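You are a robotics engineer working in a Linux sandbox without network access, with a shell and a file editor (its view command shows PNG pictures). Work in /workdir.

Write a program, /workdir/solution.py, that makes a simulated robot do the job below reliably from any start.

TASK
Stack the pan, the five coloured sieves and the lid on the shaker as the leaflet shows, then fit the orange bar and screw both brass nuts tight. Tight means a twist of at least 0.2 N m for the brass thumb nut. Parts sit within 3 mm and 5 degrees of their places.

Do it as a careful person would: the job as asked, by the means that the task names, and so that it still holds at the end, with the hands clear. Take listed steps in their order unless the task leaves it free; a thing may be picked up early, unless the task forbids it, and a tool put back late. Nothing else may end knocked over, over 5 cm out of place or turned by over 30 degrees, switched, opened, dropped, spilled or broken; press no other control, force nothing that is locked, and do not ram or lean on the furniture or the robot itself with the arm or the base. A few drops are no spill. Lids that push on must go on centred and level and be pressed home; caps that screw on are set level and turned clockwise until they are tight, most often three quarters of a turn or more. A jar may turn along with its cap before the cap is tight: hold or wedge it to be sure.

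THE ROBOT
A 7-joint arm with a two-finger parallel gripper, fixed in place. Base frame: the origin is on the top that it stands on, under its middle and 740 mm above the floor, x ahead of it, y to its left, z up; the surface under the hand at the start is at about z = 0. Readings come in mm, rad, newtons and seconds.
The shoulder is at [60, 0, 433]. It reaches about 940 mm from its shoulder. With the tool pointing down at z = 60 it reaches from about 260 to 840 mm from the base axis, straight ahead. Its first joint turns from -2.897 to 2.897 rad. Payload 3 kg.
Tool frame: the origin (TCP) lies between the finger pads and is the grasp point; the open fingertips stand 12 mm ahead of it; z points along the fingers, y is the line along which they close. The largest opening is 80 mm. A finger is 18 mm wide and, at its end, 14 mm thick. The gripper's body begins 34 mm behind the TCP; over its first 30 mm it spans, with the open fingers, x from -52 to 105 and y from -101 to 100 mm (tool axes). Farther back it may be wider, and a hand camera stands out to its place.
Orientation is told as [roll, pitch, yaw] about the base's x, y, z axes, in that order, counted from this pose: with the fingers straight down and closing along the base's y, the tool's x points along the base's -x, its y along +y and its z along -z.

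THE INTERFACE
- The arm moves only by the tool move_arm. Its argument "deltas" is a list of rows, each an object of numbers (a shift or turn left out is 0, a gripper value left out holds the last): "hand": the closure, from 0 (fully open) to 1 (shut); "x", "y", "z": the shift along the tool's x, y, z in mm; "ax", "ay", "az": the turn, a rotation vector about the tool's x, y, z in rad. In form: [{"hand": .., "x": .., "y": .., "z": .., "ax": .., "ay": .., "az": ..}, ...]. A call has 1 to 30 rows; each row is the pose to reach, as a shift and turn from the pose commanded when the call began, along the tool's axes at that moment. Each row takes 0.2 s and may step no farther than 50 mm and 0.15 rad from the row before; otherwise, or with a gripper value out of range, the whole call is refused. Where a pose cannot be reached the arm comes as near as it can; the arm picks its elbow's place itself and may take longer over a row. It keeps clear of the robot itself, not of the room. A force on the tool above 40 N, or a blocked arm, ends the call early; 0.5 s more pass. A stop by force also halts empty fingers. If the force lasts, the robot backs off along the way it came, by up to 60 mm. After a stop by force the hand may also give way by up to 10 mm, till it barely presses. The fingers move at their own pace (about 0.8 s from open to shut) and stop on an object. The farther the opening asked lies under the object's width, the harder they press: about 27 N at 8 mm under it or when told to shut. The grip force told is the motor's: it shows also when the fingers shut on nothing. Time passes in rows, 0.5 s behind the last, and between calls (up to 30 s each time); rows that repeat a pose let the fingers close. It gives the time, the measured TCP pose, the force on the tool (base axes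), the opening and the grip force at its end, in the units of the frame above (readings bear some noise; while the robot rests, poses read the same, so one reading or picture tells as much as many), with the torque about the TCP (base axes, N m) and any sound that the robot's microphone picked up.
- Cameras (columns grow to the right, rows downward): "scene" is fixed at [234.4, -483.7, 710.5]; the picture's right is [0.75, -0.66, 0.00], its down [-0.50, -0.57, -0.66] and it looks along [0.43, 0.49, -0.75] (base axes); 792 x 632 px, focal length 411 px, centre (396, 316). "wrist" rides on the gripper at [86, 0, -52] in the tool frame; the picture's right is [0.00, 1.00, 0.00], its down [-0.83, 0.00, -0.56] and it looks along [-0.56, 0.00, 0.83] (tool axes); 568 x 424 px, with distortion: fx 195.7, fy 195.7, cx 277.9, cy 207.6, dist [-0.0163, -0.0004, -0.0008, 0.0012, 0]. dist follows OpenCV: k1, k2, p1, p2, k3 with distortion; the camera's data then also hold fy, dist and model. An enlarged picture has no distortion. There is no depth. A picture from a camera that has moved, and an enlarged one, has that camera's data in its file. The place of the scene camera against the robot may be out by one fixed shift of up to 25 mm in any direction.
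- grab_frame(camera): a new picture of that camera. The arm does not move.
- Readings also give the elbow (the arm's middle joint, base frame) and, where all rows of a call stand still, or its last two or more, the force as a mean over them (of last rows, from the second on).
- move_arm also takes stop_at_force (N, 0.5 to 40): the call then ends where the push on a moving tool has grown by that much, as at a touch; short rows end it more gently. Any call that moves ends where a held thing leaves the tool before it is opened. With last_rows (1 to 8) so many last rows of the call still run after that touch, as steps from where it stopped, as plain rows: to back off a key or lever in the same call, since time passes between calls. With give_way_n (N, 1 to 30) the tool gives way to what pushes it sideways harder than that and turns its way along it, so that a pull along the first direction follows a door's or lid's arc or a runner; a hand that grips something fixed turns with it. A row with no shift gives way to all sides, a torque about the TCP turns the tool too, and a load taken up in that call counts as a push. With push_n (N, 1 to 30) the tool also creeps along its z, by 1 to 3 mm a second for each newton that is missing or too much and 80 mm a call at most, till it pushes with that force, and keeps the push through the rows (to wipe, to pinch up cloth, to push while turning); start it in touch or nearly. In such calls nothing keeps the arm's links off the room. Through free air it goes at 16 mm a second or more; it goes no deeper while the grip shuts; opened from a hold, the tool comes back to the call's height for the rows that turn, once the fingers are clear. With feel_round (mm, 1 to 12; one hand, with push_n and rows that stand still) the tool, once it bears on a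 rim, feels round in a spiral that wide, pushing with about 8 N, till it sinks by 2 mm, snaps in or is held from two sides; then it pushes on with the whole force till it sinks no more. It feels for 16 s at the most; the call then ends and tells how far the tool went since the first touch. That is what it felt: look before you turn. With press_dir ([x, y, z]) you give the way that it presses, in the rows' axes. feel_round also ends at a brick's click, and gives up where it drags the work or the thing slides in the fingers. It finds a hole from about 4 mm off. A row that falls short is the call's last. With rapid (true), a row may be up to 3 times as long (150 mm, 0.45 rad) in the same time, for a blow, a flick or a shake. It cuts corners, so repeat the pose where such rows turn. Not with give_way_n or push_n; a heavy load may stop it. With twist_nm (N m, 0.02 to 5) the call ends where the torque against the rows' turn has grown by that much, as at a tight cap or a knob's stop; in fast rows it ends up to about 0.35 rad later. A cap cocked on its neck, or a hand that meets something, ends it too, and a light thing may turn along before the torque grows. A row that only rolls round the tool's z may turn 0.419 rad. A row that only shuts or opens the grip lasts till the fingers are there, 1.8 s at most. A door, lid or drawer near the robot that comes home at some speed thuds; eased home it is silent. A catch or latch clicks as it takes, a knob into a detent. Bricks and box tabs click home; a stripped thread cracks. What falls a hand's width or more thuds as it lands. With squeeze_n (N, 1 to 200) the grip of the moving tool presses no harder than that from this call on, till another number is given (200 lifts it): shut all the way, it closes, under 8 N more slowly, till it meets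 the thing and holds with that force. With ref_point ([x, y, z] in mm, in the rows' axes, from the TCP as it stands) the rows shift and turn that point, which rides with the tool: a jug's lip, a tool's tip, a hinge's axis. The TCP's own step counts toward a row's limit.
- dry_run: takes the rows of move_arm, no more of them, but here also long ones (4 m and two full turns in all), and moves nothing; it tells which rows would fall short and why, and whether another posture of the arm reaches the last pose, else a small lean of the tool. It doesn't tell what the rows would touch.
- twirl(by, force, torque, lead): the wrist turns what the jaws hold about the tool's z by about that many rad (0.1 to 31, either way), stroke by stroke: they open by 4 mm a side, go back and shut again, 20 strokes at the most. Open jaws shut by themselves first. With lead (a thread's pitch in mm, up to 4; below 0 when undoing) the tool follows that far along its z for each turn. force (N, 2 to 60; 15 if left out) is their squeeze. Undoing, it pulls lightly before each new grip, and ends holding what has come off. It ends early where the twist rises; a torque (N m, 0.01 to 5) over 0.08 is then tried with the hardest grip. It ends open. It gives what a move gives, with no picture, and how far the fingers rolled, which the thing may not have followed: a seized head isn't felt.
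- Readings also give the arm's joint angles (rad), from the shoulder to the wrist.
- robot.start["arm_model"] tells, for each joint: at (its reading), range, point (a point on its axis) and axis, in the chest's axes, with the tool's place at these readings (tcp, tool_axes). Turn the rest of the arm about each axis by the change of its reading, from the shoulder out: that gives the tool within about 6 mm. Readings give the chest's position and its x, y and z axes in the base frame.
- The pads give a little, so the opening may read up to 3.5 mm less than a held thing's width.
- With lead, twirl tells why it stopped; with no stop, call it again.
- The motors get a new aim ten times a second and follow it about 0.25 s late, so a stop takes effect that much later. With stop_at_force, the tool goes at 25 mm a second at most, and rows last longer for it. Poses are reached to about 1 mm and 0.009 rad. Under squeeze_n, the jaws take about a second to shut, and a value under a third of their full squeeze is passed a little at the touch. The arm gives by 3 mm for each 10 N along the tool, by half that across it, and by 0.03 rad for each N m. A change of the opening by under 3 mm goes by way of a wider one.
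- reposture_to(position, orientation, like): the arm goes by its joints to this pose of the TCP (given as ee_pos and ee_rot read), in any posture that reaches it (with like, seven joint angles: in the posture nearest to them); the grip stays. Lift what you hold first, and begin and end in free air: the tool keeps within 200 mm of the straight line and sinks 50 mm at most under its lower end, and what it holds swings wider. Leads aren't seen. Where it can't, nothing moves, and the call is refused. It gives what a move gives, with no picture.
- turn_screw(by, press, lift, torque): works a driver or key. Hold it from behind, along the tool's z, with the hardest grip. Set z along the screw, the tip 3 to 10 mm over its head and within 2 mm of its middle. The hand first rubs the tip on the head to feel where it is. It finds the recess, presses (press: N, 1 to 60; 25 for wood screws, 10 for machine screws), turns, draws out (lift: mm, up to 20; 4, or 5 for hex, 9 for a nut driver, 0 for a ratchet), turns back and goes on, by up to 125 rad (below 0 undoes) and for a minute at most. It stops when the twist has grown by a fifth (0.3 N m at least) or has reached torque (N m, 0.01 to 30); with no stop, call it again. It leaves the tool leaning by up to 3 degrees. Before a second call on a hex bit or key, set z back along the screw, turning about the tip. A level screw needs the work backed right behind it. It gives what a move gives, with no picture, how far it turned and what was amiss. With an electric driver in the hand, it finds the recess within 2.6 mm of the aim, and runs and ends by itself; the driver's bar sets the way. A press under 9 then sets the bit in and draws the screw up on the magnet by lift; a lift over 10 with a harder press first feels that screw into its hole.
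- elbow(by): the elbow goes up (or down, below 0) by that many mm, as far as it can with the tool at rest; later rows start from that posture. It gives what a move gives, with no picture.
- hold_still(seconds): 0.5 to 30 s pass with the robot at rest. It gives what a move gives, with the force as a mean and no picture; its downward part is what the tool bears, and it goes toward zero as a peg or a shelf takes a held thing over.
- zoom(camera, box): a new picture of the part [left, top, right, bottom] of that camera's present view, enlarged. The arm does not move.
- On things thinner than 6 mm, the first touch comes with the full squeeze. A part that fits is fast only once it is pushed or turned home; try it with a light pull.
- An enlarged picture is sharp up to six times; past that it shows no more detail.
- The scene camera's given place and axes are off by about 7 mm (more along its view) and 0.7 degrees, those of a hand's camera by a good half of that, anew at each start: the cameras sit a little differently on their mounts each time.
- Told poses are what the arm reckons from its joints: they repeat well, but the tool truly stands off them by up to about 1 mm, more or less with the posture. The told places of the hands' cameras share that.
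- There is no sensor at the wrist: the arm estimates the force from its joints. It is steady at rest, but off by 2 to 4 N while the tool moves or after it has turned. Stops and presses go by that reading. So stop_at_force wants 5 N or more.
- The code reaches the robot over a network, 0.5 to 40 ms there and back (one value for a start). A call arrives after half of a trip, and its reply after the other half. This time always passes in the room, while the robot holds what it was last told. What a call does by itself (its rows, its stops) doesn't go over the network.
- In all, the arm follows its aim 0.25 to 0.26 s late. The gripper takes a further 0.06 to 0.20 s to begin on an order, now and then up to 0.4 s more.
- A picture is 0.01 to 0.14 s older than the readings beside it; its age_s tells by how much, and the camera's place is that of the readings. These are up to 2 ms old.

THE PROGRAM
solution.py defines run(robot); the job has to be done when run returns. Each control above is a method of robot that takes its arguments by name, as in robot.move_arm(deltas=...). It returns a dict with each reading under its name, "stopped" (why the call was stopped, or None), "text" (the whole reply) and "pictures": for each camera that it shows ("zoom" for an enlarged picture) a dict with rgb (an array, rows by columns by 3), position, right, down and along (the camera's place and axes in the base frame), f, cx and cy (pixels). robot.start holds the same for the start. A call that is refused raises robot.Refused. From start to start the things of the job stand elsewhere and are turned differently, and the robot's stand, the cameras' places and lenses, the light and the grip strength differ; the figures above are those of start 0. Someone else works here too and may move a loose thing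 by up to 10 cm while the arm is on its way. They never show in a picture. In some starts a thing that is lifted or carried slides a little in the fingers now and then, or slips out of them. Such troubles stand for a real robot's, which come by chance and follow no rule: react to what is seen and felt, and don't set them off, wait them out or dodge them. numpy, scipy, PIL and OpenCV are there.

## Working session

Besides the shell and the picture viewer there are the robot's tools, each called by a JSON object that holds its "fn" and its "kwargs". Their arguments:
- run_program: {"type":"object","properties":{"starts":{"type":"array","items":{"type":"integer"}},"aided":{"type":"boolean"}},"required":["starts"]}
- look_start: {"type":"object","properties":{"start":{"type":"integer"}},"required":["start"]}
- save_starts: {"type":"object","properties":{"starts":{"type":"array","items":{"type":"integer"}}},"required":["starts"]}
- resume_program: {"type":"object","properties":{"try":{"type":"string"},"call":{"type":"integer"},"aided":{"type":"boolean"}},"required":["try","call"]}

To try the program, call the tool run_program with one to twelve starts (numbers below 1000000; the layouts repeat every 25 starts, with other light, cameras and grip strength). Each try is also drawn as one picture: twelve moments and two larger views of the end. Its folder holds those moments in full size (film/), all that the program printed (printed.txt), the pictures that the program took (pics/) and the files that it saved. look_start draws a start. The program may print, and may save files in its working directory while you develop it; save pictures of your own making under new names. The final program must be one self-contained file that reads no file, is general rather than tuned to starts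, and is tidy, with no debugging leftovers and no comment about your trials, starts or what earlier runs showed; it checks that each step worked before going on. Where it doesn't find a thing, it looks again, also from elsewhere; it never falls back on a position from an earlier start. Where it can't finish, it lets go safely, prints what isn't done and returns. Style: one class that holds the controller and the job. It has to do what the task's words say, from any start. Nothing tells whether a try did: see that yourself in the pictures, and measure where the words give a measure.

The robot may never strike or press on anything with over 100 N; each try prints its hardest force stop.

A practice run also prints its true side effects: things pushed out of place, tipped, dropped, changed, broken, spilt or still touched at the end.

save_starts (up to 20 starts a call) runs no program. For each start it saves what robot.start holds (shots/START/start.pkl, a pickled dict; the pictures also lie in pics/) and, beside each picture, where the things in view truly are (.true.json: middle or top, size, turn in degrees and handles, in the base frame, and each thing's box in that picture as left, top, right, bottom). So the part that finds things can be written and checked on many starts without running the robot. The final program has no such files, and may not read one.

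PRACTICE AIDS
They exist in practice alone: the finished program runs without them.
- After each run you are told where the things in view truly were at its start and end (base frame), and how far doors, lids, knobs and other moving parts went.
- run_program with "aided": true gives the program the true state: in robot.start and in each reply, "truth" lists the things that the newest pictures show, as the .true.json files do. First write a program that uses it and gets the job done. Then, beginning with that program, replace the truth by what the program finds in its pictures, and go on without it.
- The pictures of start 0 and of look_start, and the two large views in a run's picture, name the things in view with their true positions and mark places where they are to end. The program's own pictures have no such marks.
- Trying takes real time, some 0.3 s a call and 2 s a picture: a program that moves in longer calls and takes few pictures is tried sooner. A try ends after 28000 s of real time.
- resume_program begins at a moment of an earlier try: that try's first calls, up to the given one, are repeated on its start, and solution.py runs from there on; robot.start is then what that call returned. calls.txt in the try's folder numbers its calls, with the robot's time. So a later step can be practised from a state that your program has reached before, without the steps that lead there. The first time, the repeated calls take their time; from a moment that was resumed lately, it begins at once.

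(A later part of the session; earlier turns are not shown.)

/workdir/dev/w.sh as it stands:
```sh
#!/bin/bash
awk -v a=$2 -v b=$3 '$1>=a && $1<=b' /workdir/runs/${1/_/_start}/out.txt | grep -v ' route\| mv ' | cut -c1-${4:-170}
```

```bash
cd /workdir/dev; sed -n 420,490p s1_vision.py; cat s2_arm.py
```

```text
    return best


def label_turn(shape, view, pose, freedom):
    """How far, up to freedom, a shape's labels are turned from the pose's; None if none shows.

    A label's end is a sharp step from pale paper to an even wall, with no such step above it.
    """
    radius, bottom, top, half_angle = shape["labels"]
    eye = apply(inverse(pose), view.eye) - [0, 0, (bottom + top) / 2]
    heights, past_end = np.r_[top + 2, bottom + 2:top - 1], np.r_[-1, 1:6] * 0.026
    turns, scores = span(freedom, 0.008), 0
    for middle, side in itertools.product((-np.pi / 2, np.pi / 2), (-1, 1)):
        angles = turns[:, None] + middle + side * (half_angle + past_end)
        outward = np.dstack([np.cos(angles), np.sin(angles), 0 * angles])
        rows = [apply(pose, radius * outward + [0, 0, z]) for z in heights]
        seen = ((unit(eye - radius * outward) * outward).sum(-1) > 0.16) & in_sight(view, rows[0])
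        pale = np.log([(read(view.rgb, project(view, row)) * view.balance).min(-1) + 20
                       for row in rows])
        step, uneven = pale[..., 0] - pale[..., 1], abs(pale[..., 2:] - pale[..., 1:2]).mean(-1)
        clarity = np.percentile((step - 1.6 * uneven)[1:], 25, axis=0) - step[0].clip(0)
        scores += clarity.clip(0) * seen.all(1)
    if scores.max() < 0.17:
        return None
    near = abs(turns - turns[scores.argmax()]) < 0.06
    return np.average(turns, weights=near * (scores - scores.max() / 2).clip(0))


def bench_map(view, area):
    """A grid on the bench, which of its points are seen bare and which are seen covered."""
    grid, rgb, seen = flatten(view, *area, MAP_STEP)
    light = np.log(cv2.GaussianBlur(rgb, (0, 0), 0.7) + 10)
    near = seen & (np.linalg.norm(grid - area[0][:3, 3], axis=-1) < 280)
    red, green, blue = np.moveaxis(light - np.median(light[near], 0), -1, 0)
    warmth, tinge = red - blue, green - 0.6 * red - 0.4 * blue
    bare = (warmth > -0.27) & (warmth < 0.38) & (abs(tinge) < 0.08) & (green > -0.75)
    bare = cv2.morphologyEx(bare.astype(np.uint8), cv2.MORPH_CLOSE, np.ones((3, 3))) > 0
    return grid, seen & bare, seen & ~bare


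def leaflet_balls(grid, bare, covered, shaker):
    """The leaflet that faces the shaker as balls, found by its straight foot; none if unseen."""
    half = LEAFLET_WIDTH / 2
    best, foot = 0.55, None
    for yaw in np.r_[span(0.3, 0.03), np.pi + span(0.3, 0.03)]:
        a, b = turned_grid(half + 60, MAP_STEP, yaw)
        behind = abs(b - 15) < 15
        score = (zone_mean(covered, behind & (abs(a) < half))
                 * zone_mean(bare, (abs(b + 10) < 10) & (abs(a) < half))
                 * (2 + zone_mean(bare, behind & (abs(abs(a) - half - 25) < 20))) / 3)
        score *= apply(inverse(shaker @ turn(z=yaw)), grid)[..., 1] > 100
        if score.max() > best:
            best = score.max()
            foot = shift(*grid.reshape(-1, 3)[score.argmax()]) @ turn(z=yaw_of(shaker) + yaw)
    if foot is None:
        return np.zeros((0, 4))
    sheet = lattice(span(half, 21), 0, np.linspace(0, LEAFLET_HEIGHT, 14))
    return balls_at(apply(foot @ turn(x=-LEAFLET_LEAN), sheet), 6)


def clutter_balls(grid, covered, eye, known):
    """Low heaps of balls where the bench is covered by something other than the known balls."""
    depth = cv2.distanceTransform(covered.astype(np.uint8), cv2.DIST_L2, 3)[::3, ::3] * MAP_STEP
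    fringe = (depth > 0) & (depth < 50)
    points = grid[::3, ::3][fringe]
    points[:, 2] = np.minimum(10 + 1.5 * depth[fringe], 55)
    stretch = eye[2] / (eye[2] - known[:, 2])
    shadows = eye[:2] + (known[:, :2] - eye[:2]) * stretch[:, None]
    return balls_at(points[(cdist(points[:, :2], shadows) > 20 + known[:, 3] * stretch).all(1)], 5)


# ------------------------------------------------------------------------------------- the arm

SHOULDER = np.array([60.0, 0.0, 433.0])
# Each link's offset along x, its offset along z and the sine of its twist.
LINKS = [(0, 0, 0), (0, 0, -1), (0, 316, 1), (82.5, 0, 1), (-82.5, 384, -1), (0, 0, 1),
         (88, 207, 1)]
JOINT_SIGNS = np.array([1, 1, 1, -1, 1, -1, 1])
JOINT_ZEROS = np.array([0, 0, 0, 0, 0, np.pi, np.pi])
JOINT_LOW = np.array([-2.78, -1.65, -2.78, 0.62, -2.78, -0.50, -3.55])
JOINT_HIGH = np.array([2.78, 1.65, 2.78, 2.99, 2.78, 3.05, 1.98])

# The arm's bulk: (link, low corner, high corner, rounding of the edges along z).
ARM_BLOCKS = [
    (6, (-22, -102, -100), (22, 102, -34), 8),     # gripper body
    (6, (-52, -17, -92), (-20, 17, -38), 0),       # its plug
    (6, (70, -13, -76), (105, 13, -36), 0),        # camera
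    (6, (20, -6, -104), (75, 6, -56), 0),          # its bracket
    (6, (-44, -44, -290), (44, 44, -100), 44),     # flange
    (6, (-32, -90, -145), (32, 0, -100), 8),
    (6, (-8, 0, -128), (8, 104, -100), 0),
    (5, (-53, -55, -130), (53, 55, 61), 53),       # wrist
    (5, (0, -55, -49), (64, 74, 56), 0),
    (4, (-48, 39, -170), (48, 131, 6), 30),        # forearm
    (4, (-62, -62, -330), (62, 82, -150), 62),
    (3, (-64, -64, -120), (64, 64, 120), 64),      # elbow
]
# The robot's own plate, column and post, as balls (x, y, z, radius).
STAND = np.concatenate([
    lattice([-190, 135], np.arange(-140, 231, 10), 95, 7),
    lattice(np.arange(-190, 136, 10), [-140, 230], 95, 7),
    lattice(60, 0, np.arange(130, 420, 30), 75),
    lattice(-145, 185, np.arange(120, 900, 40), 40)])


def finger_blocks(opening):
    """The fingers' bulk, listed like the arm's."""
    blocks = []
    for thickness, back, front in ((15, -6, 12), (24, -34, -6)):
        near, far = opening / 2, opening / 2 + thickness
        blocks += [(6, (-10, near, back), (10, far, front), 0),
                   (6, (-10, -far, back), (10, -near, front), 0)]
    return blocks


def link_pose(index, angle):
    along_x, along_z, sin_twist = LINKS[index]
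    cos_twist, cos, sin = 1 - abs(sin_twist), np.cos(angle), np.sin(angle)
    pose = np.zeros(np.shape(angle) + (4, 4))
    pose[..., 0, 0], pose[..., 0, 1] = cos, -sin
    pose[..., 1, 0], pose[..., 1, 1] = sin * cos_twist, cos * cos_twist
    pose[..., 2, 0], pose[..., 2, 1] = sin * sin_twist, cos * sin_twist
    pose[..., 2] = 0, -sin_twist, cos_twist, 0
    pose[..., 3] = along_x, -along_z * sin_twist, along_z * cos_twist, 1
    return pose


def link_poses(joints):
    """The poses of the seven links (the last is the tool's), for one posture or many."""
    angles = JOINT_SIGNS * joints + JOINT_ZEROS
    poses = [shift(*SHOULDER)]
    for index in range(7):
        poses.append(poses[-1] @ link_pose(index, angles[..., index]))
    return np.array(poses[1:])


def within_range(joints):
    return bool(((joints > JOINT_LOW) & (joints < JOINT_HIGH)).all())


def postures(tool, swing):
    """The elbow-up postures that reach a tool pose with the wrist swung so far round the tool."""
    shoulder = apply(inverse(tool), SHOULDER)
    t7 = swing - np.arctan2(-shoulder[1], -shoulder[0])
    wrist = tool @ inverse(link_pose(6, t7))
    x, y, z = apply(inverse(wrist), SHOULDER)
    upper, crank, fore = LINKS[2][1], LINKS[3][0], LINKS[4][1]
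    a, b = np.hypot(upper, crank), np.hypot(fore, crank)
    cos_elbow = (a * a + b * b - x * x - y * y - z * z) / (2 * a * b)
    if abs(cos_elbow) > 1:
        return []
    t4 = np.arccos(cos_elbow) - np.pi - np.arctan(crank / upper) - np.arctan(crank / fore)
    sin_wrist = (crank * np.sin(t4) - upper * np.cos(t4) - fore) / np.hypot(x, y)
    if abs(sin_wrist) > 1:
        return []
    found, middle = [], (JOINT_LOW + JOINT_HIGH) / 2
    for bend in (np.arcsin(sin_wrist), np.pi - np.arcsin(sin_wrist)):
        t6 = bend - np.arctan2(y, x)
        t5 = np.arctan2(z, x * np.cos(t6) - y * np.sin(t6))
        arm = wrist @ inverse(link_pose(3, t4) @ link_pose(4, t5) @ link_pose(5, t6))
        for side in (1, -1):
            angles = [np.arctan2(side * arm[1, 2], side * arm[0, 2]), side * tilt_of(arm),
                      np.arctan2(side * arm[2, 1], -side * arm[2, 0]), t4, t5, t6, t7]
            joints = (angles - JOINT_ZEROS) * JOINT_SIGNS
            joints = (joints - middle + np.pi) % (2 * np.pi) - np.pi + middle
            if within_range(joints) and max(abs(joints[[2, 4]])) < 1.4:
                found.append(joints)
    return found


def follow(joints, goal):
    """The postures that the arm passes when its tool goes straight to the goal."""
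    start = link_poses(joints)[6]
    step, passed = step_between(start, goal), []
    count = int(np.linalg.norm(step[:3]) / 15 + np.linalg.norm(step[3:]) / 0.1) + 1
    for share in np.r_[np.arange(1, count + 1) / count, 1]:
        links, aim = link_poses(joints), nudged(start, share * step)
        axes, places = links[:, :3, 2], links[:, :3, 3] / 1000
        jacobian = np.c_[np.cross(axes, places[6] - places), axes].T * JOINT_SIGNS
        error = step_between(links[6], aim).reshape(2, 3) @ links[6, :3, :3].T / [[1000], [1]]
        joints = joints + np.linalg.pinv(jacobian) @ error.ravel()
        passed.append(joints)
    return passed


def awkwardness(places, room):
    """How hard it is to get at things that lie at these places with so much room round them."""
    reach = np.linalg.norm(places[..., :2] - SHOULDER[:2], axis=-1)
    return abs(reach - 520) / 30 + np.maximum(70 - room, 0) / 4


def make_body(opening, load=None):
    """The fingers' and the arm's blocks as arrays; load is the part in the hand."""
    blocks = [(*block, np.eye(4)) for block in finger_blocks(opening) + ARM_BLOCKS]
    if load is not None:
        (x, y), height = load.shape["half"], load.shape["height"]
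        blocks.append((6, (-x, -y, 0), (x, y, height), y * is_round(load.shape), load.pose))
    links, low, high, rounding, poses = map(np.array, zip(*blocks))
    return SimpleNamespace(links=links, half=(high - low) / 2, rounding=rounding[:, None],
                           poses=poses @ [shift(*middle) for middle in (low + high) / 2])


def clearances(body, joints, balls, floor):
    """Each block's distance from the nearest ball (x, y, z, radius) or from the floor."""
    poses = link_poses(joints)[body.links] @ body.poses
    local = poses[:, :3, :3].transpose(0, 2, 1) @ (balls[:, :3].T - poses[:, :3, 3:])
    x, y, z = (abs(local) - body.half[..., None]).transpose(1, 0, 2)

    def past_corner(a, b):
        return np.sqrt(a.clip(0) ** 2 + b.clip(0) ** 2) + np.maximum(a, b).clip(None, 0)

    gaps = past_corner(past_corner(x + body.rounding, y + body.rounding) - body.rounding, z)
    lowest = poses[:, 2, 3] - (abs(poses[:, 2, :3]) * body.half).sum(1)
    return np.minimum((gaps - balls[:, 3]).min(1), lowest - floor)
```

```bash
cd /workdir/dev; sed -n 1,420p s3_job.py
```

```text
# ------------------------------------------------------------------------------------- the job

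Setback = RuntimeError  # a step didn't work out and may be tried again
ATTEMPTS = 12
REGRIP_COST = 40
FIRM_GRIP, LIGHT_GRIP = 33, 15  # N
STROKE_START = -3.3     # the last joint's angle at which each stroke on a nut begins
SWINGS = (0, 0.15, -0.15, 0.3, -0.3, 0.5, -0.5, 0.75, -0.75)
# Tool places (x, y, z, yaw) in the shaker's frame from which the wrist camera overlooks the bench.
LOOKOUTS = [(0, -100, 420, 1.57), (60, 0, 330, 3.14), (0, 60, 400, -1.9), (0, 0, 330, 0.3)]


class SieveStacker:
    """Controls the robot and does the job."""

    def __init__(self, robot):
        self.robot = robot
        self.troubles = (Setback, robot.Refused, ValueError, cv2.error)
        self.held = None       # the part in the hand; its pose is in the tool frame
        self.loose = []        # the parts known to lie about
        self.fitted = []       # the parts that sit in their places
        self.shunned = []      # postures that were tried in vain
        self.setbacks = 0      # how often the present step has gone wrong
        self.undone = []       # what is left to do, in words
        self.turn_known = True  # whether the last measurement told which way round its part is
        self.last_seat = None  # the seat where a part may have been left
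        self.shaker = None
        self.drift = np.zeros(2)  # how far the stack's axis is off for each mm below the studs
        self.fixtures = STAND  # balls that the arm must keep clear of
        self.leaflet = self.clutter = np.zeros((0, 4))
        self.balance = np.ones(3)
        self.note(robot.start)
        self.lens = make_view(robot.start["pictures"]["wrist"])
        self.mount = self.told_mount = inverse(self.tool) @ camera_pose(self.lens)

    # --- moving

    def note(self, reply, may_stop=False):
        """Keeps a reply's readings and tells whether the call was stopped."""
        self.tool = shift(*reply["ee_pos"])
        self.tool[:3, :3] = Rotation.from_euler("xyz", reply["ee_rot"]).as_matrix()
        self.tool = self.tool @ FINGERS_DOWN
        self.joints = np.array(reply["joint angles"])
        self.opening = reply["gripper_width"]
        self.twist = reply["ft_torque"][2]
        stopped = reply["stopped"]
        if self.held and (self.opening < 0.5 or "left the tool" in (stopped or "")):
            name, self.held = self.held.name, None
            raise Setback(f"the {name} slipped out of the fingers")
        if stopped and not may_stop:
            raise Setback(stopped)
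        return bool(stopped)

    def move(self, goal, pace=25.0, **guard):
        """Takes the tool straight to the goal, pace mm a row; tells whether the guard ended it."""
        step = step_between(self.tool, goal)
        count = min(30, int(max(np.linalg.norm(step[:3]) / pace,
                                np.linalg.norm(step[3:]) * 200 / pace)) + 1)
        rows = [dict(zip(("x", "y", "z", "ax", "ay", "az"), (step * i / count).tolist()))
                for i in range(1, count + 1)]
        stopped = self.note(self.robot.move_arm(deltas=rows, **guard), may_stop=bool(guard))
        if not stopped and distance(self.tool, goal) > 12:
            raise Setback("the arm fell short of its goal")
        return stopped

    def ease_down(self, goal):
        """Comes down to the goal in stages, each of which corrects the error of the last."""
        for height in (10, 6, 3, 0):
            if self.move(shift(z=height) @ goal, pace=4, stop_at_force=9):
                raise Setback("the hand met something on its way down")

    def roll(self, angle, sink=0.0):
        """Rolls the hand about its axis while it sinks by so much."""
        count = int(abs(angle) / 0.4) + 1
        rows = [{"az": angle * i / count, "z": sink * i / count} for i in range(1, count + 1)]
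        self.note(self.robot.move_arm(deltas=rows), may_stop=True)

    def set_fingers(self, opening, squeeze=200):
        rows = [{"hand": 1 - opening / 80}] * 3
        self.note(self.robot.move_arm(deltas=rows, squeeze_n=squeeze))

    def reposture(self, joints):
        tool = link_poses(joints)[6]
        angles = Rotation.from_matrix((tool @ FINGERS_DOWN)[:3, :3]).as_euler("xyz")
        self.note(self.robot.reposture_to(
            position=tool[:3, 3].tolist(), orientation=angles.tolist(), like=joints.tolist()))

    def travel(self, goal):
        """Takes the arm through free air to a posture.

        A nut would roll far if it were flung, so it is carried in short, gentle stretches.
        """
        stretch = 45 if self.held and self.held.name == "nut" else np.inf
        for stop in self.route(goal):
            count = int(distance(self.tool, link_poses(stop)[6]) / stretch) + 1
            for joints in np.linspace(self.joints, stop, count + 1)[1:]:
                self.reposture(joints)

    # --- planning

    def obstacles(self, apart_from=None):
        return np.concatenate([self.fixtures, self.leaflet] + [
            bulk(part) for part in self.loose + self.fitted if part is not apart_from])

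    def judge(self, opening, apart_from=None):
        """A function that gives the cost of a path's nearness to things; too near is infinite."""
        body, balls = make_body(opening), self.obstacles(apart_from)
        is_finger = np.arange(len(body.links)) < 4
        floor, comfort = np.where(is_finger, -20, 0), np.where(is_finger, 10, 20)

        def crowding(path):
            gaps = np.min([clearances(body, joints, balls, floor) for joints in path], 0)
            if gaps.min() < 2 or not within_range(np.array(path)):
                return np.inf
            near = cdist(self.clutter[:, :3], link_poses(path[0])[6:, :3, 3])[:, 0] < 140
            if near.any():
                gaps = np.minimum(gaps, clearances(body, path[0], self.clutter[near], floor))
            return ((comfort - gaps).clip(0) ** 2 / comfort).sum()

        return crowding

    def plan(self, ways, opening, apart_from=None):
        """The best of some ways, with the posture in which to begin it; None if none is clear.

        A way is a cost and the tool poses that lead in straight lines up to the work.
        """
        crowding, best = self.judge(opening, apart_from), SimpleNamespace(cost=np.inf)
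        trials = [(cost + 10 * abs(swing), poses, swing)
                  for cost, poses in ways for swing in SWINGS]
        for least, poses, swing in sorted(trials, key=lambda trial: trial[0]):
            if least > best.cost - 1:
                break
            for joints in postures(poses[-1], swing):
                slack = np.minimum(joints - JOINT_LOW, JOINT_HIGH - joints)
                cost = (least + abs(joints - self.joints).sum() / 2 + 6 * joints[2] ** 2
                        + 20 * (0.2 - slack).clip(0).sum())
                if cost + crowding([joints]) >= best.cost:
                    continue
                path = [joints]
                for pose in poses[-2::-1]:
                    path += follow(path[-1], pose)
                cost += crowding(path) + 2 * abs(np.diff(path, axis=0)).sum()
                cost += 40 * sum(abs(path[-1] - other).max() < 0.4 for other in self.shunned)
                if cost < best.cost and distance(link_poses(path[-1])[6], poses[0]) < 1:
                    best = SimpleNamespace(cost=cost, poses=poses, joints=path[-1])
        return best if best.cost < np.inf else None

    def waypoints(self, goal):
        """Postures through which the arm might go from where it is to the goal."""
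        points = list(np.linspace(self.joints, goal, 5)[1:-1])
        for end in (self.joints, goal):
            tool = link_poses(end)[6]
            points += [joints for swing in SWINGS for joints in postures(tool, swing)]
            lifts = [(0, 0, z - tool[2, 3]) for z in (130, 220, 320) if z > tool[2, 3]]
            points += [follow(end, shift(*way) @ tool)[-1] for way in [*lifts, *ring(80, 20, 6)]]
        if self.shaker is not None:
            for place in lattice(span(250, 125), [-240, -130, 0, 130], [110, 200, 320]):
                for joints in postures(self.shaker @ shift(*place) @ turn(z=2) @ FINGERS_DOWN, 0):
                    points += [np.r_[joints[:6], end[6]] for end in (self.joints, goal)]
        return [joints for joints in points if within_range(joints)]

    def leg_costs(self, nodes):
        """The cost of each leg between postures; a load is best carried low and over bare bench."""
        shares = np.linspace(0, 1, 7)[:, None, None, None]
        tools = link_poses(nodes[:, None] * (1 - shares) + nodes * shares)[6]
        places = tools[..., :3, 3]
        bow = np.linalg.norm(places - places[0] * (1 - shares) - places[-1] * shares, axis=-1)
        sag = np.minimum(places[0, ..., 2], places[-1, ..., 2]) - places[..., 2]
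        risk = np.ones(bow.shape)
        if self.held:
            places = (tools @ self.held.pose[:, 3])[..., :3]
            x, y, z = np.moveaxis(apply(inverse(self.shaker), places), -1, 0)
            risk += z / 150 + 6 * ((abs(x) < 150) & (abs(y) < 110))
            for part in self.loose:
                risk += np.linalg.norm(places[..., :2] - part.pose[:2, 3], axis=-1) < 70
        lengths = np.linalg.norm(np.diff(places, axis=0), axis=-1)
        costs = (lengths * (risk[1:] + risk[:-1]) / 2).sum(0) + 40 * cdist(nodes, nodes) + 150
        return np.where((bow.max(0) < 150) & (sag.max(0) < 35), costs, np.inf)

    def route(self, goal, retreat=0.1):
        """The postures by which the arm gets to the goal without touching anything.

        Where either end is close to something, the gap is to widen by retreat for each mm gone.
        """
        body, balls = make_body(self.opening, self.held), self.obstacles()

        def gaps(joints):
            return clearances(body, joints, balls, SHAPES["sieve"]["height"])

        def length(start, end):
            return np.linalg.norm((end - start) * [700, 700, 400, 500, 250, 250, 110])

        margins = [(end, gaps(end) - 3) for end in (self.joints, goal)]

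        def is_clear(joints):
            needed = np.minimum(*(gap + retreat * length(end, joints) for end, gap in margins))
            return (gaps(joints) >= needed.clip(None, 16)).all()

        @cache
        def is_blocked(leg):
            start, end = nodes[list(leg)]
            passed = np.linspace(start, end, int(length(start, end) / 14) + 2)
            return not all(map(is_clear, np.random.default_rng(0).permutation(passed)))

        nodes = np.array([self.joints, goal] + list(filter(is_clear, self.waypoints(goal))))
        costs = self.leg_costs(nodes)
        while True:
            totals, onward = dijkstra(costs, indices=1, return_predecessors=True)
            if np.isinf(totals[0]):
                break
            stops = [0]
            while stops[-1] != 1:
                stops.append(onward[stops[-1]])
            blocked = next(filter(is_blocked, zip(stops, stops[1:])), None)
            if blocked is None:
                return nodes[stops[1:]]
            costs[blocked] = costs[blocked[::-1]] = np.inf
        if retreat:
            return self.route(goal, retreat=0)
        self.shunned.append(goal)
        raise Setback("there is no clear way for the arm")

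    def plan_delivery(self, shape, in_hand, seat):
        """How to bring a part in from the side, over its seat and down on it."""
        if tilt_of(in_hand @ FINGERS_DOWN) > 0.7:
            return None
        ways = []
        for spin, side in itertools.product(same_looks(shape), (-1, 1)):
            work = seat @ spin @ inverse(in_hand)
            above = shift(z=max(30, shape["overlap"] + 18)) @ work
            gate = shift(*self.shaker[:3, 1] * side * 125) @ above
            behind = max(0, apply(inverse(self.shaker), gate[:3, 3])[1] + 125)
            ways.append((behind / 50, [gate, above, work]))
        return self.plan(ways, shape["gape"])

    def rate_grips(self, target):
        """The grips on a part with their costs; one that can't bring it to its seat costs most."""
        grips = []
        yaws = np.arange(12) * np.pi / 12 if "labels" in target.shape else [0]
        for yaw, (x, y, z) in itertools.product(yaws, target.shape["grips"]):
            in_hand = inverse(turn(z=yaw) @ fingertips_at(x, y, z))
            delivery = self.plan_delivery(target.shape, in_hand, target.pose)
            cost = min(delivery.cost, REGRIP_COST) if delivery else REGRIP_COST
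            hides_label = len(yaws) > 1 and yaw == 0
            grips.append((cost + abs(x) / 3 + 12 * hides_label, turn(z=yaw) @ shift(x, y, z)))
        return grips

    def plan_grasp(self, part, grips, pull=(0, 0, 0)):
        """How to take hold of a part, once it has been shifted by pull."""
        moved, ways = make_part(part.name, shift(*pull) @ part.pose, rest=part.rest), []
        for cost, grip in grips:
            ways += approaches(moved, same_looks(part.shape, part.rest) @ grip, cost)
        return self.plan(ways, part.shape["gape"], part)

    def plan_pull(self, part, pull):
        """How to bring the fingertips to one of a part's handholds and shift them from there."""
        length, width = part.shape["half"]
        for holds, opening in handholds(part):
            ways = []
            for x, hold in itertools.product(span(length - width, 40), holds):
                places = [shift(x) @ turn(z=yaw) @ hold for yaw in span(3, 0.3)]
                ways += [(cost, [hover, work, pull @ work])
                         for cost, (hover, work) in approaches(part, places, abs(x) / 3)]
            way = self.plan(ways, opening, part)
            if way:
                way.opening, way.pull = opening, pull
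                return way
        return None

    def plan_slide(self, part, grips):
        """How to draw a part along the bench to where it can be grasped."""
        own, things = bulk(part)[:, :2], np.concatenate([self.obstacles(part), self.clutter])
        options = []
        for direction in ring(1, 0, 24):
            pulls = direction * np.arange(0, 170, 15)[:, None]
            room = np.array([(cdist(own + pull[:2], things[:, :2]) - things[:, 3]).min()
                             for pull in pulls])
            is_clear = np.minimum.accumulate(room) > min(room[0] - 1, 10)
            costs = awkwardness(part.pose[:3, 3] + pulls, room) + pulls @ direction / 60
            options += list(zip(costs[is_clear], pulls[is_clear]))[1::2]
        for _, pull in sorted(options, key=lambda option: option[0]):
            way = self.plan_grasp(part, grips, pull) and self.plan_pull(part, shift(*pull))
            if way:
                return way
        return None

    def free_spots(self, shape, near):
        """Places on the bare bench, with their costs, where a part is easy to get at."""
        spots = apply(self.shaker, lattice(span(260, 20), span(260, 20), 0))
        things = np.concatenate([self.obstacles(), self.clutter])
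        room = cdist(spots[:, :2], things[:, :2]).min(1) - shape["half"][0]
        costs = awkwardness(spots, room) + np.linalg.norm(spots - near[:3, 3], axis=1) / 30
        return [(costs[i], shift(*spots[i])) for i in np.argsort(costs) if room[i] > 15]

    # --- looking

    def mounted(self, view, tool):
        view.tool = tool
        place_camera(view, tool @ self.mount)
        return view

    def enlarge(self, box):
        reply = self.robot.zoom(camera="wrist", box=[int(edge) for edge in box])
        view = make_view(reply["pictures"]["zoom"])
        tool = camera_pose(view) @ inverse(self.told_mount)
        tool[:3, 3] = self.tool[:3, 3]
        view.balance = self.balance
        view.hand = [(np.array(low) - 1.0, np.array(high) + 1.0)
                     for _, low, high, _ in finger_blocks(self.opening) + ARM_BLOCKS[:1]]
        return self.mounted(view, tool)

    def look(self, points):
        """An enlarged wrist picture that takes in the points."""
        pixels = project(self.mounted(self.lens, self.tool), points)
        size = np.array(self.lens.rgb.shape[1::-1])
        low, high = pixels.min(0).clip(0, size), pixels.max(0).clip(0, size)
        half = size * np.clip(((high - low) / size).max(), 1 / 6, 1) / 2
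        middle = ((low + high) / 2).clip(half, size - half)
        return self.enlarge(np.r_[middle - half, middle + half])

    def panorama(self):
        """A sharp picture of all that the wrist camera sees ahead of the fingers."""
        return stitched([self.enlarge([left, top, left + 190, top + 142])
                         for top in (0, 126) for left in (189, 11, 367)])

    def measure(self, name, expected, sideways, upward, tilt, spin=0.3, on_studs=False,
                least=LEAST_QUALITY):
        """A part's pose, if a new picture shows it within this leeway of the expected one."""
        shape = SHAPES[form_of(name)]
        x, y = np.add(shape["half"], sideways)
        view = self.look(apply(expected, lattice([-x, x], [-y, y], [0, shape["height"]])))
        pose, quality = locate(dict(shape, holes=[]) if on_studs else shape, view, expected,
                               leeway(shape, sideways, upward, tilt))
        if quality <= least:
            return None
        angle = label_turn(shape, view, pose, spin) if "labels" in shape else 0
        self.turn_known = angle is not None
        return pose @ turn(z=angle or 0)

    def read_labels(self, part):
        """Looks at a sieve's wall from the side, past all else, to see which way round it is."""
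        things, place, ways = self.obstacles(part)[:, :3], part.pose[:3, 3], []
        for yaw, side in itertools.product(span(3, 0.3), (-140, 140)):
            tool = shift(*place) @ turn(z=yaw) @ fingertips_at(-40, side, 100)
            sight = np.linspace(place, (tool @ self.mount)[:3, 3], 10)[3:]
            ways.append((max(0, 45 - cdist(sight, things).min()), [tool]))
        for _ in range(2):
            way = self.plan(ways, self.opening)
            if way is None:
                return
            self.travel(way.joints)
            pose = self.measure(part.name, part.pose, 8, 3, 0.05, spin=1.65)
            if pose is not None and self.turn_known:
                part.pose = part.pose @ turn(z=yaw_of(inverse(part.pose) @ pose))
                return
            ways = [(cost, poses) for cost, poses in ways
                    if distance(poses[0] @ self.mount, self.tool @ self.mount) > 100]

    def examine(self, part):
        """A part as a new picture shows it, if it lies in any way about where expected."""
        x, y = np.add(part.shape["half"], 12)
        view = self.look(apply(footing(part), lattice([-x, x], [-y, y], [0, 30])))
        part = scrutinize(part, view)
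        like = identify(form_of(part.name), part.pose, view, self.unfitted())
        return part if part.doubt < 1 - LEAST_QUALITY and like and like.name == part.name else None

    def measure_held(self, on_studs=False):
        """Sees how the held part sits in the fingers."""
        for slide, tilt in ((5, 0.08), (12, 0.3), (18, 0.7)):
            pose = self.measure(self.held.name, self.tool @ self.held.pose, slide, slide, tilt,
                                on_studs=on_studs)
            if pose is not None:
                self.held.pose = inverse(self.tool) @ pose
                return pose
            self.note(self.robot.hold_still(seconds=0.5))
        self.held.doubt += 0.5
        raise Setback(f"the {self.held.name} can't be made out in the fingers")

    def visit(self, x, y, z, yaw, yaw_leeway=0.9):
        """Takes the hand to a place in the shaker's frame; tells whether it can get there."""
        place = self.shaker @ shift(x, y, z)
        way = self.plan([(12 * abs(extra), [place @ turn(z=yaw + extra) @ FINGERS_DOWN])
                         for extra in span(yaw_leeway, 0.15)], self.opening)
        if way:
            self.travel(way.joints)
        return bool(way)

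    def seek_shaker(self):
        """Finds the shaker roughly, turning the arm to look round if need be."""
        scene = make_view(self.robot.grab_frame(camera="scene")["pictures"]["scene"])
        first = self.joints.copy()
        for swivel in (0, 0.7, -0.7, 1.4, -1.4):
            if swivel and within_range(first + np.eye(7)[0] * swivel):
                self.travel(first + np.eye(7)[0] * swivel)
            whole = self.enlarge([0, 0, *self.lens.rgb.shape[1::-1]])
            pose = find_shaker([whole, scene], np.zeros(3), 900)
            if pose is not None:
                return pose
        raise Setback("the shaker is nowhere to be seen")

    def set_shaker(self, pose):
        """Takes a pose for the shaker's, turned so that the robot stands on its -y side."""
        self.shaker = levelled(pose, 0) @ turn(z=np.pi * (apply(inverse(pose), SHOULDER)[1] > 0))
        self.fixtures = np.concatenate([STAND, shaker_bulk(self.shaker)])

    def take_bearings(self):
        """Measures where the shaker stands and how the wrist camera sits on the hand."""
        self.set_shaker(self.seek_shaker())
        self.visit(*LOOKOUTS[0])
        view = self.look(apply(self.shaker, lattice([-110, 110], [-50, 50], [0, STUD_TOP])))
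        closer = find_shaker([view], self.shaker[:3, 3], 180)
        if closer is not None:
            self.set_shaker(closer)
        views = [view]
        for x, rolls in ((-ROD_X, (-3.15, -1.58, 0, 1.57)), (ROD_X, (1.57, 0, -1.58, -3.15))):
            self.visit(x, 0, STUD_TOP + 38, yaw_of(inverse(self.shaker) @ self.tool @ FINGERS_DOWN))
            for angle in rolls:
                self.roll(angle - self.joints[6])
                extent = np.r_[ring(55, SEAT_Z, 8), ring(20, STUD_TOP, 8, x)]
                views.append(self.look(apply(self.shaker, extent)))
```

```bash
cd /workdir/dev; sed -n 420,800p s3_job.py
```

```text
                views.append(self.look(apply(self.shaker, extent)))
        result = calibrate(views, self.told_mount, self.shaker)
        if result is None:
            raise Setback("the shaker can't be made out well enough")
        self.mount = result[0]
        self.set_shaker(result[1] @ shift(z=STUD_TOP))

        # The arm's reckoning drifts with its posture, so the ring is measured from down there.
        self.visit(0, -60, 90, np.pi / 2)
        view = self.look(apply(self.shaker, ring(50, SEAT_Z + 5, 8)))
        foot, quality = locate(SHAPES["shaker"], view, self.shaker, (4, 4, 0.5, 1e-4, 1e-4, 1e-4))
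        if quality < LEAST_QUALITY:
            raise Setback("the shaker's ring isn't where it should be")
        self.drift = apply(inverse(self.shaker), foot[:3, 3])[:2] / (STUD_TOP - SEAT_Z)

    def survey(self):
        """Looks over the bench, from one lookout after another, until nothing is missing."""
        area, sightings = (self.shaker, 520, 380), []
        wanted = Counter(self.unfitted())
        for lookout in LOOKOUTS:
            if not self.visit(*lookout):
                continue
            view = self.panorama()
            view.balance = self.balance = colour_balance(view, self.shaker)
            for part in find_parts(view, area, wanted):
                x, y, _ = abs(apply(inverse(self.shaker), part.pose[:3, 3]))
                if x > 100 or y > 60:
                    sightings.append(part)
            self.loose = distinct(sightings)
            grid, bare, covered = bench_map(view, area)
            if not len(self.leaflet):
                self.leaflet = leaflet_balls(grid, bare, covered, self.shaker)
            if lookout is LOOKOUTS[0]:
                known = [shaker_bulk(self.shaker)] + list(map(bulk, self.loose + self.fitted))
                self.clutter = clutter_balls(grid, covered, view.eye, np.concatenate(known))
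            if len(self.leaflet) and not wanted - Counter(part.name for part in self.loose):
                return

    def search(self, name):
        """Looks closely at all that might be a fallen part, and gives the likeliest, or None."""
        shape, found = SHAPES[form_of(name)], []
        ledges = [part.pose[2, 3] + part.shape["face"]
                  for part in self.fitted if part.name != "nut"]
        areas = [((self.shaker @ shift(z=z), 110, 70), 3) for z in [SEAT_Z] + ledges[-2:]]
        areas.append(((self.shaker, 520, 450), 16))
        known = [part for part in self.loose + self.fitted if part.doubt < 0.35]

        def is_new(pose):
            return all(distance(pose, part.pose) > 10 for part in known)

        for lookout in LOOKOUTS:
            if not self.visit(*lookout):
                continue
            view = self.panorama()
            for area, count in areas:
                for guess in filter(is_new, part_guesses(shape, view, area, count)):
                    part = self.examine(make_part(name, guess))
                    if part and part.doubt < 0.33 and is_new(part.pose):
                        if part.doubt < 0.2:
                            return part
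                        found.append(part)
        return min(found, key=lambda part: part.doubt, default=None)

    # --- the steps of the job

    def seats(self):
        """The parts in the order of their fitting, each with its place."""
        places = [(name, 0, SEAT_Z + NEST_PITCH * level) for level, name in enumerate(STACK)]
        places += [("bar", 0, BAR_Z), ("nut", -ROD_X, THREAD_START), ("nut", ROD_X, THREAD_START)]
        return [make_part(name, self.shaker @ shift(x, 0, z) @ shift(*self.drift * (STUD_TOP - z)))
                for name, x, z in places]

    def unfitted(self):
        return [part.name for part in self.seats()[len(self.fitted):]]

    def look_at_seat(self, target):
        """The part's pose if it lies on or near its seat, else None."""
        x, y, z = target.shape["grips"][0]
        way = self.plan_delivery(target.shape, inverse(fingertips_at(x, y, z + 20)), target.pose)
        if way is None:
            return None
        self.set_fingers(target.shape["gape"])
        self.travel(way.joints)
        self.move(way.poses[1], stop_at_force=8)
        pose = self.measure(target.name, shift(z=5) @ target.pose, 12, 10, 0.3, on_studs=True)
        self.move(way.poses[0])
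        return pose

    def find(self, target):
        """Where the part for a seat is. Each vain trip lessens the trust in a doubtful sighting."""
        if all(part.name != target.name for part in self.loose):
            self.survey()
        pose = self.look_at_seat(target) if self.last_seat is target else None
        if pose is None:
            self.last_seat = None
        else:
            self.loose.insert(0, make_part(target.name, pose, doubt=0.1))
        for part in self.loose:
            if part.name == target.name and part.doubt * len(self.shunned) < 0.4:
                return part
        self.loose = [part for part in self.loose if part.name != target.name]
        part = self.search(target.name)
        if part is None:
            raise Setback(f"the {target.name} is nowhere to be seen")
        self.loose.append(part)
        return part

    def forget(self, part):
        self.loose = [other for other in self.loose if other is not part]

    def approach(self, part, grips, planner):
        """Hovers over a part, planning anew until it is seen to lie as was thought.

        Gives the way down to it, or None if the planner finds none.
        """
        # The part itself may have been taken for clutter.
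        self.clutter = self.clutter[cdist(self.clutter[:, :2], bulk(part)[:, :2]).min(1) > 25]
        for _ in range(3):
            way = planner(part, grips)
            if way is None:
                return None
            self.set_fingers(part.shape["gape"])
            self.travel(way.joints)
            seen, planned = self.examine(part), part.pose
            if seen is None:
                break
            vars(part).update(vars(seen))
            if (abs(step_between(planned, part.pose)) < [4, 4, 4, 0.04, 0.04, 0.04]).all():
                way.poses = part.pose @ inverse(planned) @ way.poses
                return way
        self.shunned.append(way.joints)
        raise Setback(f"the {part.name} isn't where it was seen")

    def slide_clear(self, part, grips):
        """Draws a part that the fingers can't get round to a handier spot, with their tips."""
        way = self.approach(part, grips, self.plan_slide)
        self.forget(part)
        if way is None:
            self.shunned.append(self.joints)
            raise Setback(f"the hand can't get at the {part.name}")
        press = shift(z=-2.5) @ way.poses[1]
        self.set_fingers(way.opening)
        self.ease_down(shift(z=6) @ press)
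        self.move(press, pace=1.5)
        if self.move(way.pull @ press, stop_at_force=25):
            raise Setback(f"the {part.name} caught on something")
        self.lift(HOVER)

    def has_hold(self, part):
        """Whether the shut fingers are on a part as planned."""
        if self.opening < 0.5 or abs(self.opening - part.shape["width"]) > 4:
            return False
        if part.name == "nut" or tilt_of(part.pose) > 0.05:
            return True  # such a part may shift as the fingers shut
        pose = self.measure(part.name, part.pose, 5, 3, 0.08, least=0.27)  # it may be half hidden
        return pose is not None and distance(pose, part.pose) < 6

    def pick_up(self, part, way):
        hover, work = way.poses
        near = shift(*(hover - work)[:3, 3] / 8) @ work
        if self.move(near, stop_at_force=8) or self.move(work, stop_at_force=8):
            raise Setback(f"the hand met something on its way to the {part.name}")
        self.set_fingers(0)
        if not self.has_hold(part):
            self.shunned.append(way.joints)
            raise Setback(f"the fingers didn't close on the {part.name}")
        self.forget(part)
        self.held = make_part(part.name, inverse(self.tool) @ part.pose)
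        self.move(hover)

    def release(self):
        part, self.held = self.held, None
        self.set_fingers(part.shape["gape"])

    def lift(self, height):
        """Raises the hand. A held part that doesn't follow a light pull is fast, and is let go."""
        goal = shift(z=height) @ self.tool
        if self.held and self.move(shift(z=8) @ self.tool, pace=1.5, stop_at_force=12):
            self.release()
        self.move(goal, pace=5 if self.held else 25)

    def set_down(self):
        """Puts the held part on a free spot of the bench, as nearly upright as the hand can."""
        part, ways = self.held, []
        lean = np.arctan2(part.pose[0, 2], -part.pose[2, 2])
        possible = np.clip(lean, min(LEANS), max(LEANS))

        def hand():
            return inverse(part.pose) if abs(lean - possible) < 0.15 else fingertips_at(
                0, 0, 2, possible)

        spots = self.free_spots(part.shape, self.tool)[:40:5]
        for (cost, spot), yaw in itertools.product(spots, span(3, 0.5)):
            work = spot @ turn(z=yaw) @ hand()
            ways.append((cost, [shift(z=HOVER) @ work, work]))
        way = self.plan(ways, part.shape["gape"])
        if way is None:
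            raise Setback(f"there is no room to put the {part.name} down")
        spot = levelled(way.poses[-1] @ inverse(hand()), 0)
        self.travel(way.joints)
        if lean == possible and part.doubt < 1:
            self.measure_held()
        self.move(shift(z=8) @ spot @ hand(), stop_at_force=8)
        self.move(spot @ hand(), pace=1.5, stop_at_force=7)
        self.release()
        self.loose.insert(0, make_part(part.name, spot))
        self.lift(HOVER)

    def lower_onto(self, target):
        """Leaves the held part in its seat, trying a little to each side if it catches."""
        overlap = target.shape["overlap"]
        for offset in np.r_[np.zeros((1, 3)), ring(1.1, 0, 4)]:
            self.measure_held()
            work = shift(*offset) @ target.pose @ inverse(self.held.pose)
            self.ease_down(shift(z=overlap + 2) @ work)
            self.move(shift(z=-0.3) @ work, pace=1.5, stop_at_force=9)
            if sits_at(self.measure_held(on_studs=True), target, play=overlap / 2):
                self.release()
            self.lift(30)
            if not self.held:
                return
        self.held.doubt = 1
        raise Setback(f"the {target.name} didn't go down into its place")

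    def deliver(self, target, way):
        """Takes the held part along a planned way to its seat and leaves it there."""
        gate, above, work = way.poses
        target.pose = work @ self.held.pose
        self.travel(way.joints)
        error = step_between(gate @ inverse(work) @ target.pose, self.measure_held())
        if np.linalg.norm(error[:3]) > 9 or np.linalg.norm(error[3:]) > 0.1:
            raise Setback(f"the {target.name} has shifted in the fingers")
        if not self.turn_known and self.setbacks < ATTEMPTS / 3:
            self.held.doubt = 1
            raise Setback(f"the {target.name} doesn't show its labels")
        turn_known = self.turn_known
        self.last_seat = target
        self.move(above)
        self.lower_onto(target)
        if not sits_at(self.measure(target.name, target.pose, 2, 5, 0.08, on_studs=True), target):
            raise Setback(f"the {target.name} doesn't sit in its place")
        if not turn_known:
            self.undone.append(f"the {target.name} may not have a label to the front")
        if target.name in STACK:
            self.move(gate)

    def fit(self, target):
        """Fetches a part and puts it in its place, changing the grip on it if need be."""
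        for _ in range(6):
            if self.held:
                way = self.plan_delivery(target.shape, self.held.pose, target.pose)
                if way and self.held.doubt < 1:
                    self.deliver(target, way)
                    return
                self.set_down()
            part, grips, way = self.find(target), self.rate_grips(target), None
            if not sits_at(part.pose, target):
                if "labels" in part.shape:
                    self.read_labels(part)
                way = self.approach(part, grips, self.plan_grasp)
            if sits_at(part.pose, target):
                self.forget(part)
                return
            if way:
                self.pick_up(part, way)
            else:
                self.slide_clear(part, grips)
        raise Setback(f"no grip on the {target.name} lets it reach its place")

    def stroke(self, nut, angle, squeeze, steps=1):
        """Turns a nut clockwise, in steps.

        Gives the greatest twist felt, and whether the nut stood so fast that its knurls prised
        the fingers apart as they slid round it.
        """
        self.roll(STROKE_START - self.joints[6])
        grip = shift(*apply(nut.pose, nut.shape["grips"][0]) + [0, 0, 12])
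        if distance(self.tool, grip) > 1.2:
            self.move(grip @ turn(z=yaw_of(self.tool @ FINGERS_DOWN)) @ FINGERS_DOWN, pace=4)
        sink = np.clip(nut.pose[2, 3] - NUT_Z, 0, THREAD_PITCH * angle / (2 * np.pi))
        twists, openings = [self.twist], []
        self.set_fingers(0, squeeze)
        for _ in range(steps):
            self.roll(angle / steps, sink / steps)
            twists.append(self.twist)
            openings.append(self.opening)
        self.set_fingers(nut.shape["gape"])
        nut.pose = shift(z=-sink) @ nut.pose
        # The reading drifts as the wrist rolls, so it counts from those with the fingers open.
        twist = (twists - np.linspace(twists[0], self.twist, steps + 1)).max()
        return twist, (openings - np.minimum.accumulate(openings)).max() > 0.35

    def gauge(self, nut):
        """Sees how high a nut is on its stud."""
        pose = self.measure("nut", nut.pose, 1, 9, 0.01, on_studs=True)
        if pose is None:
            raise Setback("the nut can't be made out on its stud")
        nut.pose = levelled(nut.pose, max(pose[2, 3], NUT_Z))

    def tighten(self, nut):
        """Runs a nut down its stud and twists it until the fingers slide round it."""
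        grip = shift(*nut.shape["grips"][0]) @ shift(z=12) @ FINGERS_DOWN
        works = [nut.pose @ spin @ grip for spin in same_looks(nut.shape)]
        way = self.plan([(0, [shift(z=30) @ work, work]) for work in works], nut.shape["gape"], nut)
        if way is None:
            raise Setback("the hand can't get at the nut to turn it")
        self.set_fingers(nut.shape["gape"])
        self.travel(way.joints)
        self.ease_down(way.poses[-1])
        while nut.pose[2, 3] > NUT_Z + 1:
            self.stroke(nut, 5.0, LIGHT_GRIP)
        signs = []
        for _ in range(6):
            for _ in range(3):
                self.stroke(nut, 1.5, FIRM_GRIP)  # brisk strokes draw it tighter than slow ones
            twist, stood_fast = self.stroke(nut, 0.9, FIRM_GRIP, steps=12)
            signs.append((twist > 1.5 * NUT_TORQUE, stood_fast))
            is_tight = all(signs[-1]) or np.sum(signs) >= 4
            if is_tight:
                break
        self.lift(35)
        self.gauge(nut)
        if not is_tight or nut.pose[2, 3] > NUT_Z + 1.2:
            raise Setback("the nut isn't tight yet")

    def back_off(self):
        """Gets the hand out of whatever it was doing."""
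        if not self.held:
            self.set_fingers(max(self.opening, min(self.opening + 12, 40)))
            self.loose = []
        if self.tool[2, 3] < STUD_TOP + 40:
            self.lift(40)

    def persist(self, step, *arguments):
        """Tries a step until it works; tells whether it did."""
        self.shunned, self.setbacks = [], 0
        while self.setbacks < ATTEMPTS:
            try:
                step(*arguments)
                return True
            except self.troubles as trouble:
                print(f"Setback: {trouble}")
                self.setbacks += 1
            with suppress(*self.troubles):
                self.back_off()
        return False

    def withdraw(self):
        """Puts down whatever is in the hand and takes the hand clear of everything."""
        if self.held:
            with suppress(*self.troubles):
                self.set_down()
        if self.held:
            self.move(shift(z=12 - self.tool[2, 3]) @ self.tool, stop_at_force=7)
            self.release()
        self.lift(80)

    def work(self):
        """Does as much of the job as can be done, and says what is left."""
        if not self.persist(self.take_bearings):
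            print("Nothing is done: the shaker wasn't found.")
            return
        for target in self.seats():
            if not self.persist(self.fit, target):
                self.undone += [f"the {name} isn't fitted" for name in self.unfitted()]
                break
            self.fitted.append(target)
            if target.name == "nut" and not self.persist(self.tighten, target):
                self.undone.append("a nut isn't tight")
        self.persist(self.withdraw)
        if self.undone:
            print(f"Not done: {', '.join(self.undone)}.")
        else:
            print("The stack is built and clamped.")


def run(robot):
    SieveStacker(robot).work()
```

```bash
cd /workdir/dev; ./w.sh 061_518 470 900 200 | head -120
```

```text
 485.4   stroke 0.9 0.36+ (-74.5,0.2,234.1
 486.3   meas 91 gauge/tighten nut q0.85 (-74.1,0.1,220.1|z -0.003,0.001,1.0|x 30) d [-0.   0.2  0.1] 
 486.3 FIT nut
 486.3  plan plan_grasp 0.4s ('16.3', '(150.0,-92.4,64.5|z -0.000,-0.000,-1.0|x 0)', '(150.0,-92.4,14.5|z -0.000,-0.000,-1.0|x 0)', '[-0.59  0.99  0.73  1.98 -1.15  0.66 -2.22]')
 492.7   posture off [0. 0. 8. 7. 1. 1. 0.] [ 0.02 -0.02 -0.02  0.    0.03 -0.02 -0.01]
 492.7   exam 92 approach nut q0.92 True (149.3,-91.8,0.0|z 0.000,0.000,1.0|x -0) d [-0.7  0.6  0. ]
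 498.2  plan plan_delivery 0.5s ('3.8', '(74.3,-125.1,272.8|z 0.007,0.002,-1.0|x -30)', '(74.3,-0.1,242.8|z 0.007,0.002,-1.0|x -30)', '[ 0.28  0.06 -0.11  2.46  0.01  0.61 -2.47]')
 499.8   NOTE reposture (149.0,-91.4,63.7|z -0.001,-0.002,-1.0|x -0) [0.7, -0.1, -1.0] 0.0  stopped: the held thing left the tool; the commanded pose is now the measured one
 499.8 PRINT Setback: the nut slipped out of the fingers
 502.0 FIT nut
 520.8  survey 34.3s leaflet [ 44. 299. 132.] clutter 946
 525.6   exam 136 search nut q0.77 True (118.3,-48.9,13.5|z 0.625,0.781,0.0|x 51) d [-1.7 -4.9 13.5]
 546.6   exam 172 search nut q0.67 True (118.2,-49.1,13.5|z 0.627,0.779,0.0|x 51) d [-4.8 -2.1 13.5]
 573.7   exam 196 search nut q0.76 True (118.2,-49.8,13.5|z 0.626,0.780,0.0|x 51) d [-3.8 -0.8 13.5]
 602.7  plan plan_grasp 0.1s None
 602.7  plan plan_grasp 0.1s ('122.6', '(123.9,-146.8,66.6|z -0.185,-0.231,-1.0|x -129)', '(123.9,-146.8,16.6|z -0.185,-0.231,-1.0|x -129)', '[-0.25  0.79  0.38  2.   -0.75  0.76 -0.2 ]')
 602.7  plan plan_pull 0.1s ('77.8', '(123.9,-41.8,78.8|z -0.686,-0.209,-0.7|x -163)', '(123.9,-146.8,28.8|z -0.686,-0.209,-0.7|x -163)', '[ 0.34  1.07 -0.06  1.34  0.05  1.54 -0.02]')
 642.1   exam 238 approach nut q0.76 True (117.9,-48.4,13.5|z 0.627,0.779,0.0|x 51) d [-0.   0.6  0.1]
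 648.8   NOTE move (123.9,-40.8,41.2|z -0.686,-0.199,-0.7|x -163) [0.6, -1.1, 1.1] 0.0  stopped in row 2: the force on the tool changed by as much as was asked; the commanded pose now lies on the row'
 648.8 PRINT Setback: the hand met something on its way down
 651.2 FIT nut
 672.3  survey 30.9s leaflet [ 44. 299. 132.] clutter 958
 677.8   exam 282 search nut q0.80 True (116.1,-47.4,13.5|z 0.629,0.777,0.0|x 51) d [-1.9 -5.4 13.5]
 708.8   exam 308 search nut q0.69 True (116.1,-47.1,13.5|z 0.627,0.779,0.0|x 51) d [-5.9 -1.1 13.5]
 785.2  plan plan_grasp 0.1s None
 785.2  plan plan_grasp 0.0s ('124.1', '(121.7,-145.4,66.6|z -0.186,-0.230,-1.0|x -129)', '(121.7,-145.4,16.6|z -0.186,-0.230,-1.0|x -129)', '[-0.24  0.78  0.38  2.01 -0.74  0.76 -0.19]')
 785.2  plan plan_pull 0.1s ('78.4', '(121.8,-40.4,78.8|z -0.687,-0.205,-0.7|x -163)', '(121.7,-145.4,28.8|z -0.687,-0.205,-0.7|x -163)', '[ 0.34  1.06 -0.05  1.35  0.05  1.54 -0.02]')
 822.1   exam 384 approach nut q0.74 True (115.7,-46.6,13.5|z 0.628,0.779,0.0|x 51) d [0.  0.8 0.4]
 829.7   NOTE move (122.2,-39.3,41.0|z -0.689,-0.207,-0.7|x -164) [-1.3, 0.4, 0.9] 0.0  stopped in row 2: the force on the tool changed by as much as was asked; the commanded pose now lies on the row'
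 829.7 PRINT Setback: the hand met something on its way down
 831.9 FIT nut
 852.2  survey 26.7s leaflet [ 44. 299. 132.] clutter 961
 857.4   exam 429 search nut q0.80 True (116.4,-47.5,13.5|z 0.632,0.775,0.0|x 51) d [-1.6 -5.5 13.5]
 857.4  plan plan_grasp 0.1s None
 857.4  plan plan_grasp 0.0s ('124.9', '(122.0,-145.5,66.6|z -0.187,-0.229,-1.0|x -129)', '(122.0,-145.5,16.6|z -0.187,-0.229,-1.0|x -129)', '[-0.25  0.79  0.38  2.   -0.75  0.76 -0.19]')
 857.4  plan plan_pull 0.1s ('78.6', '(122.1,-40.5,78.8|z -0.688,-0.203,-0.7|x -164)', '(122.0,-145.5,28.8|z -0.688,-0.203,-0.7|x -164)', '[ 0.34  1.06 -0.05  1.34  0.05  1.54 -0.01]')
 878.1   exam 430 approach nut q0.75 True (115.8,-46.6,13.5|z 0.628,0.778,0.0|x 51) d [0.  1.  0.4]
 885.0   NOTE move (122.6,-39.2,41.0|z -0.686,-0.213,-0.7|x -163) [-0.1, -1.1, 0.2] 0.0  stopped in row 2: the force on the tool changed by as much as was asked; the commanded pose now lies on the row
 885.0 PRINT Setback: the hand met something on its way down
 887.2 FIT nut
```

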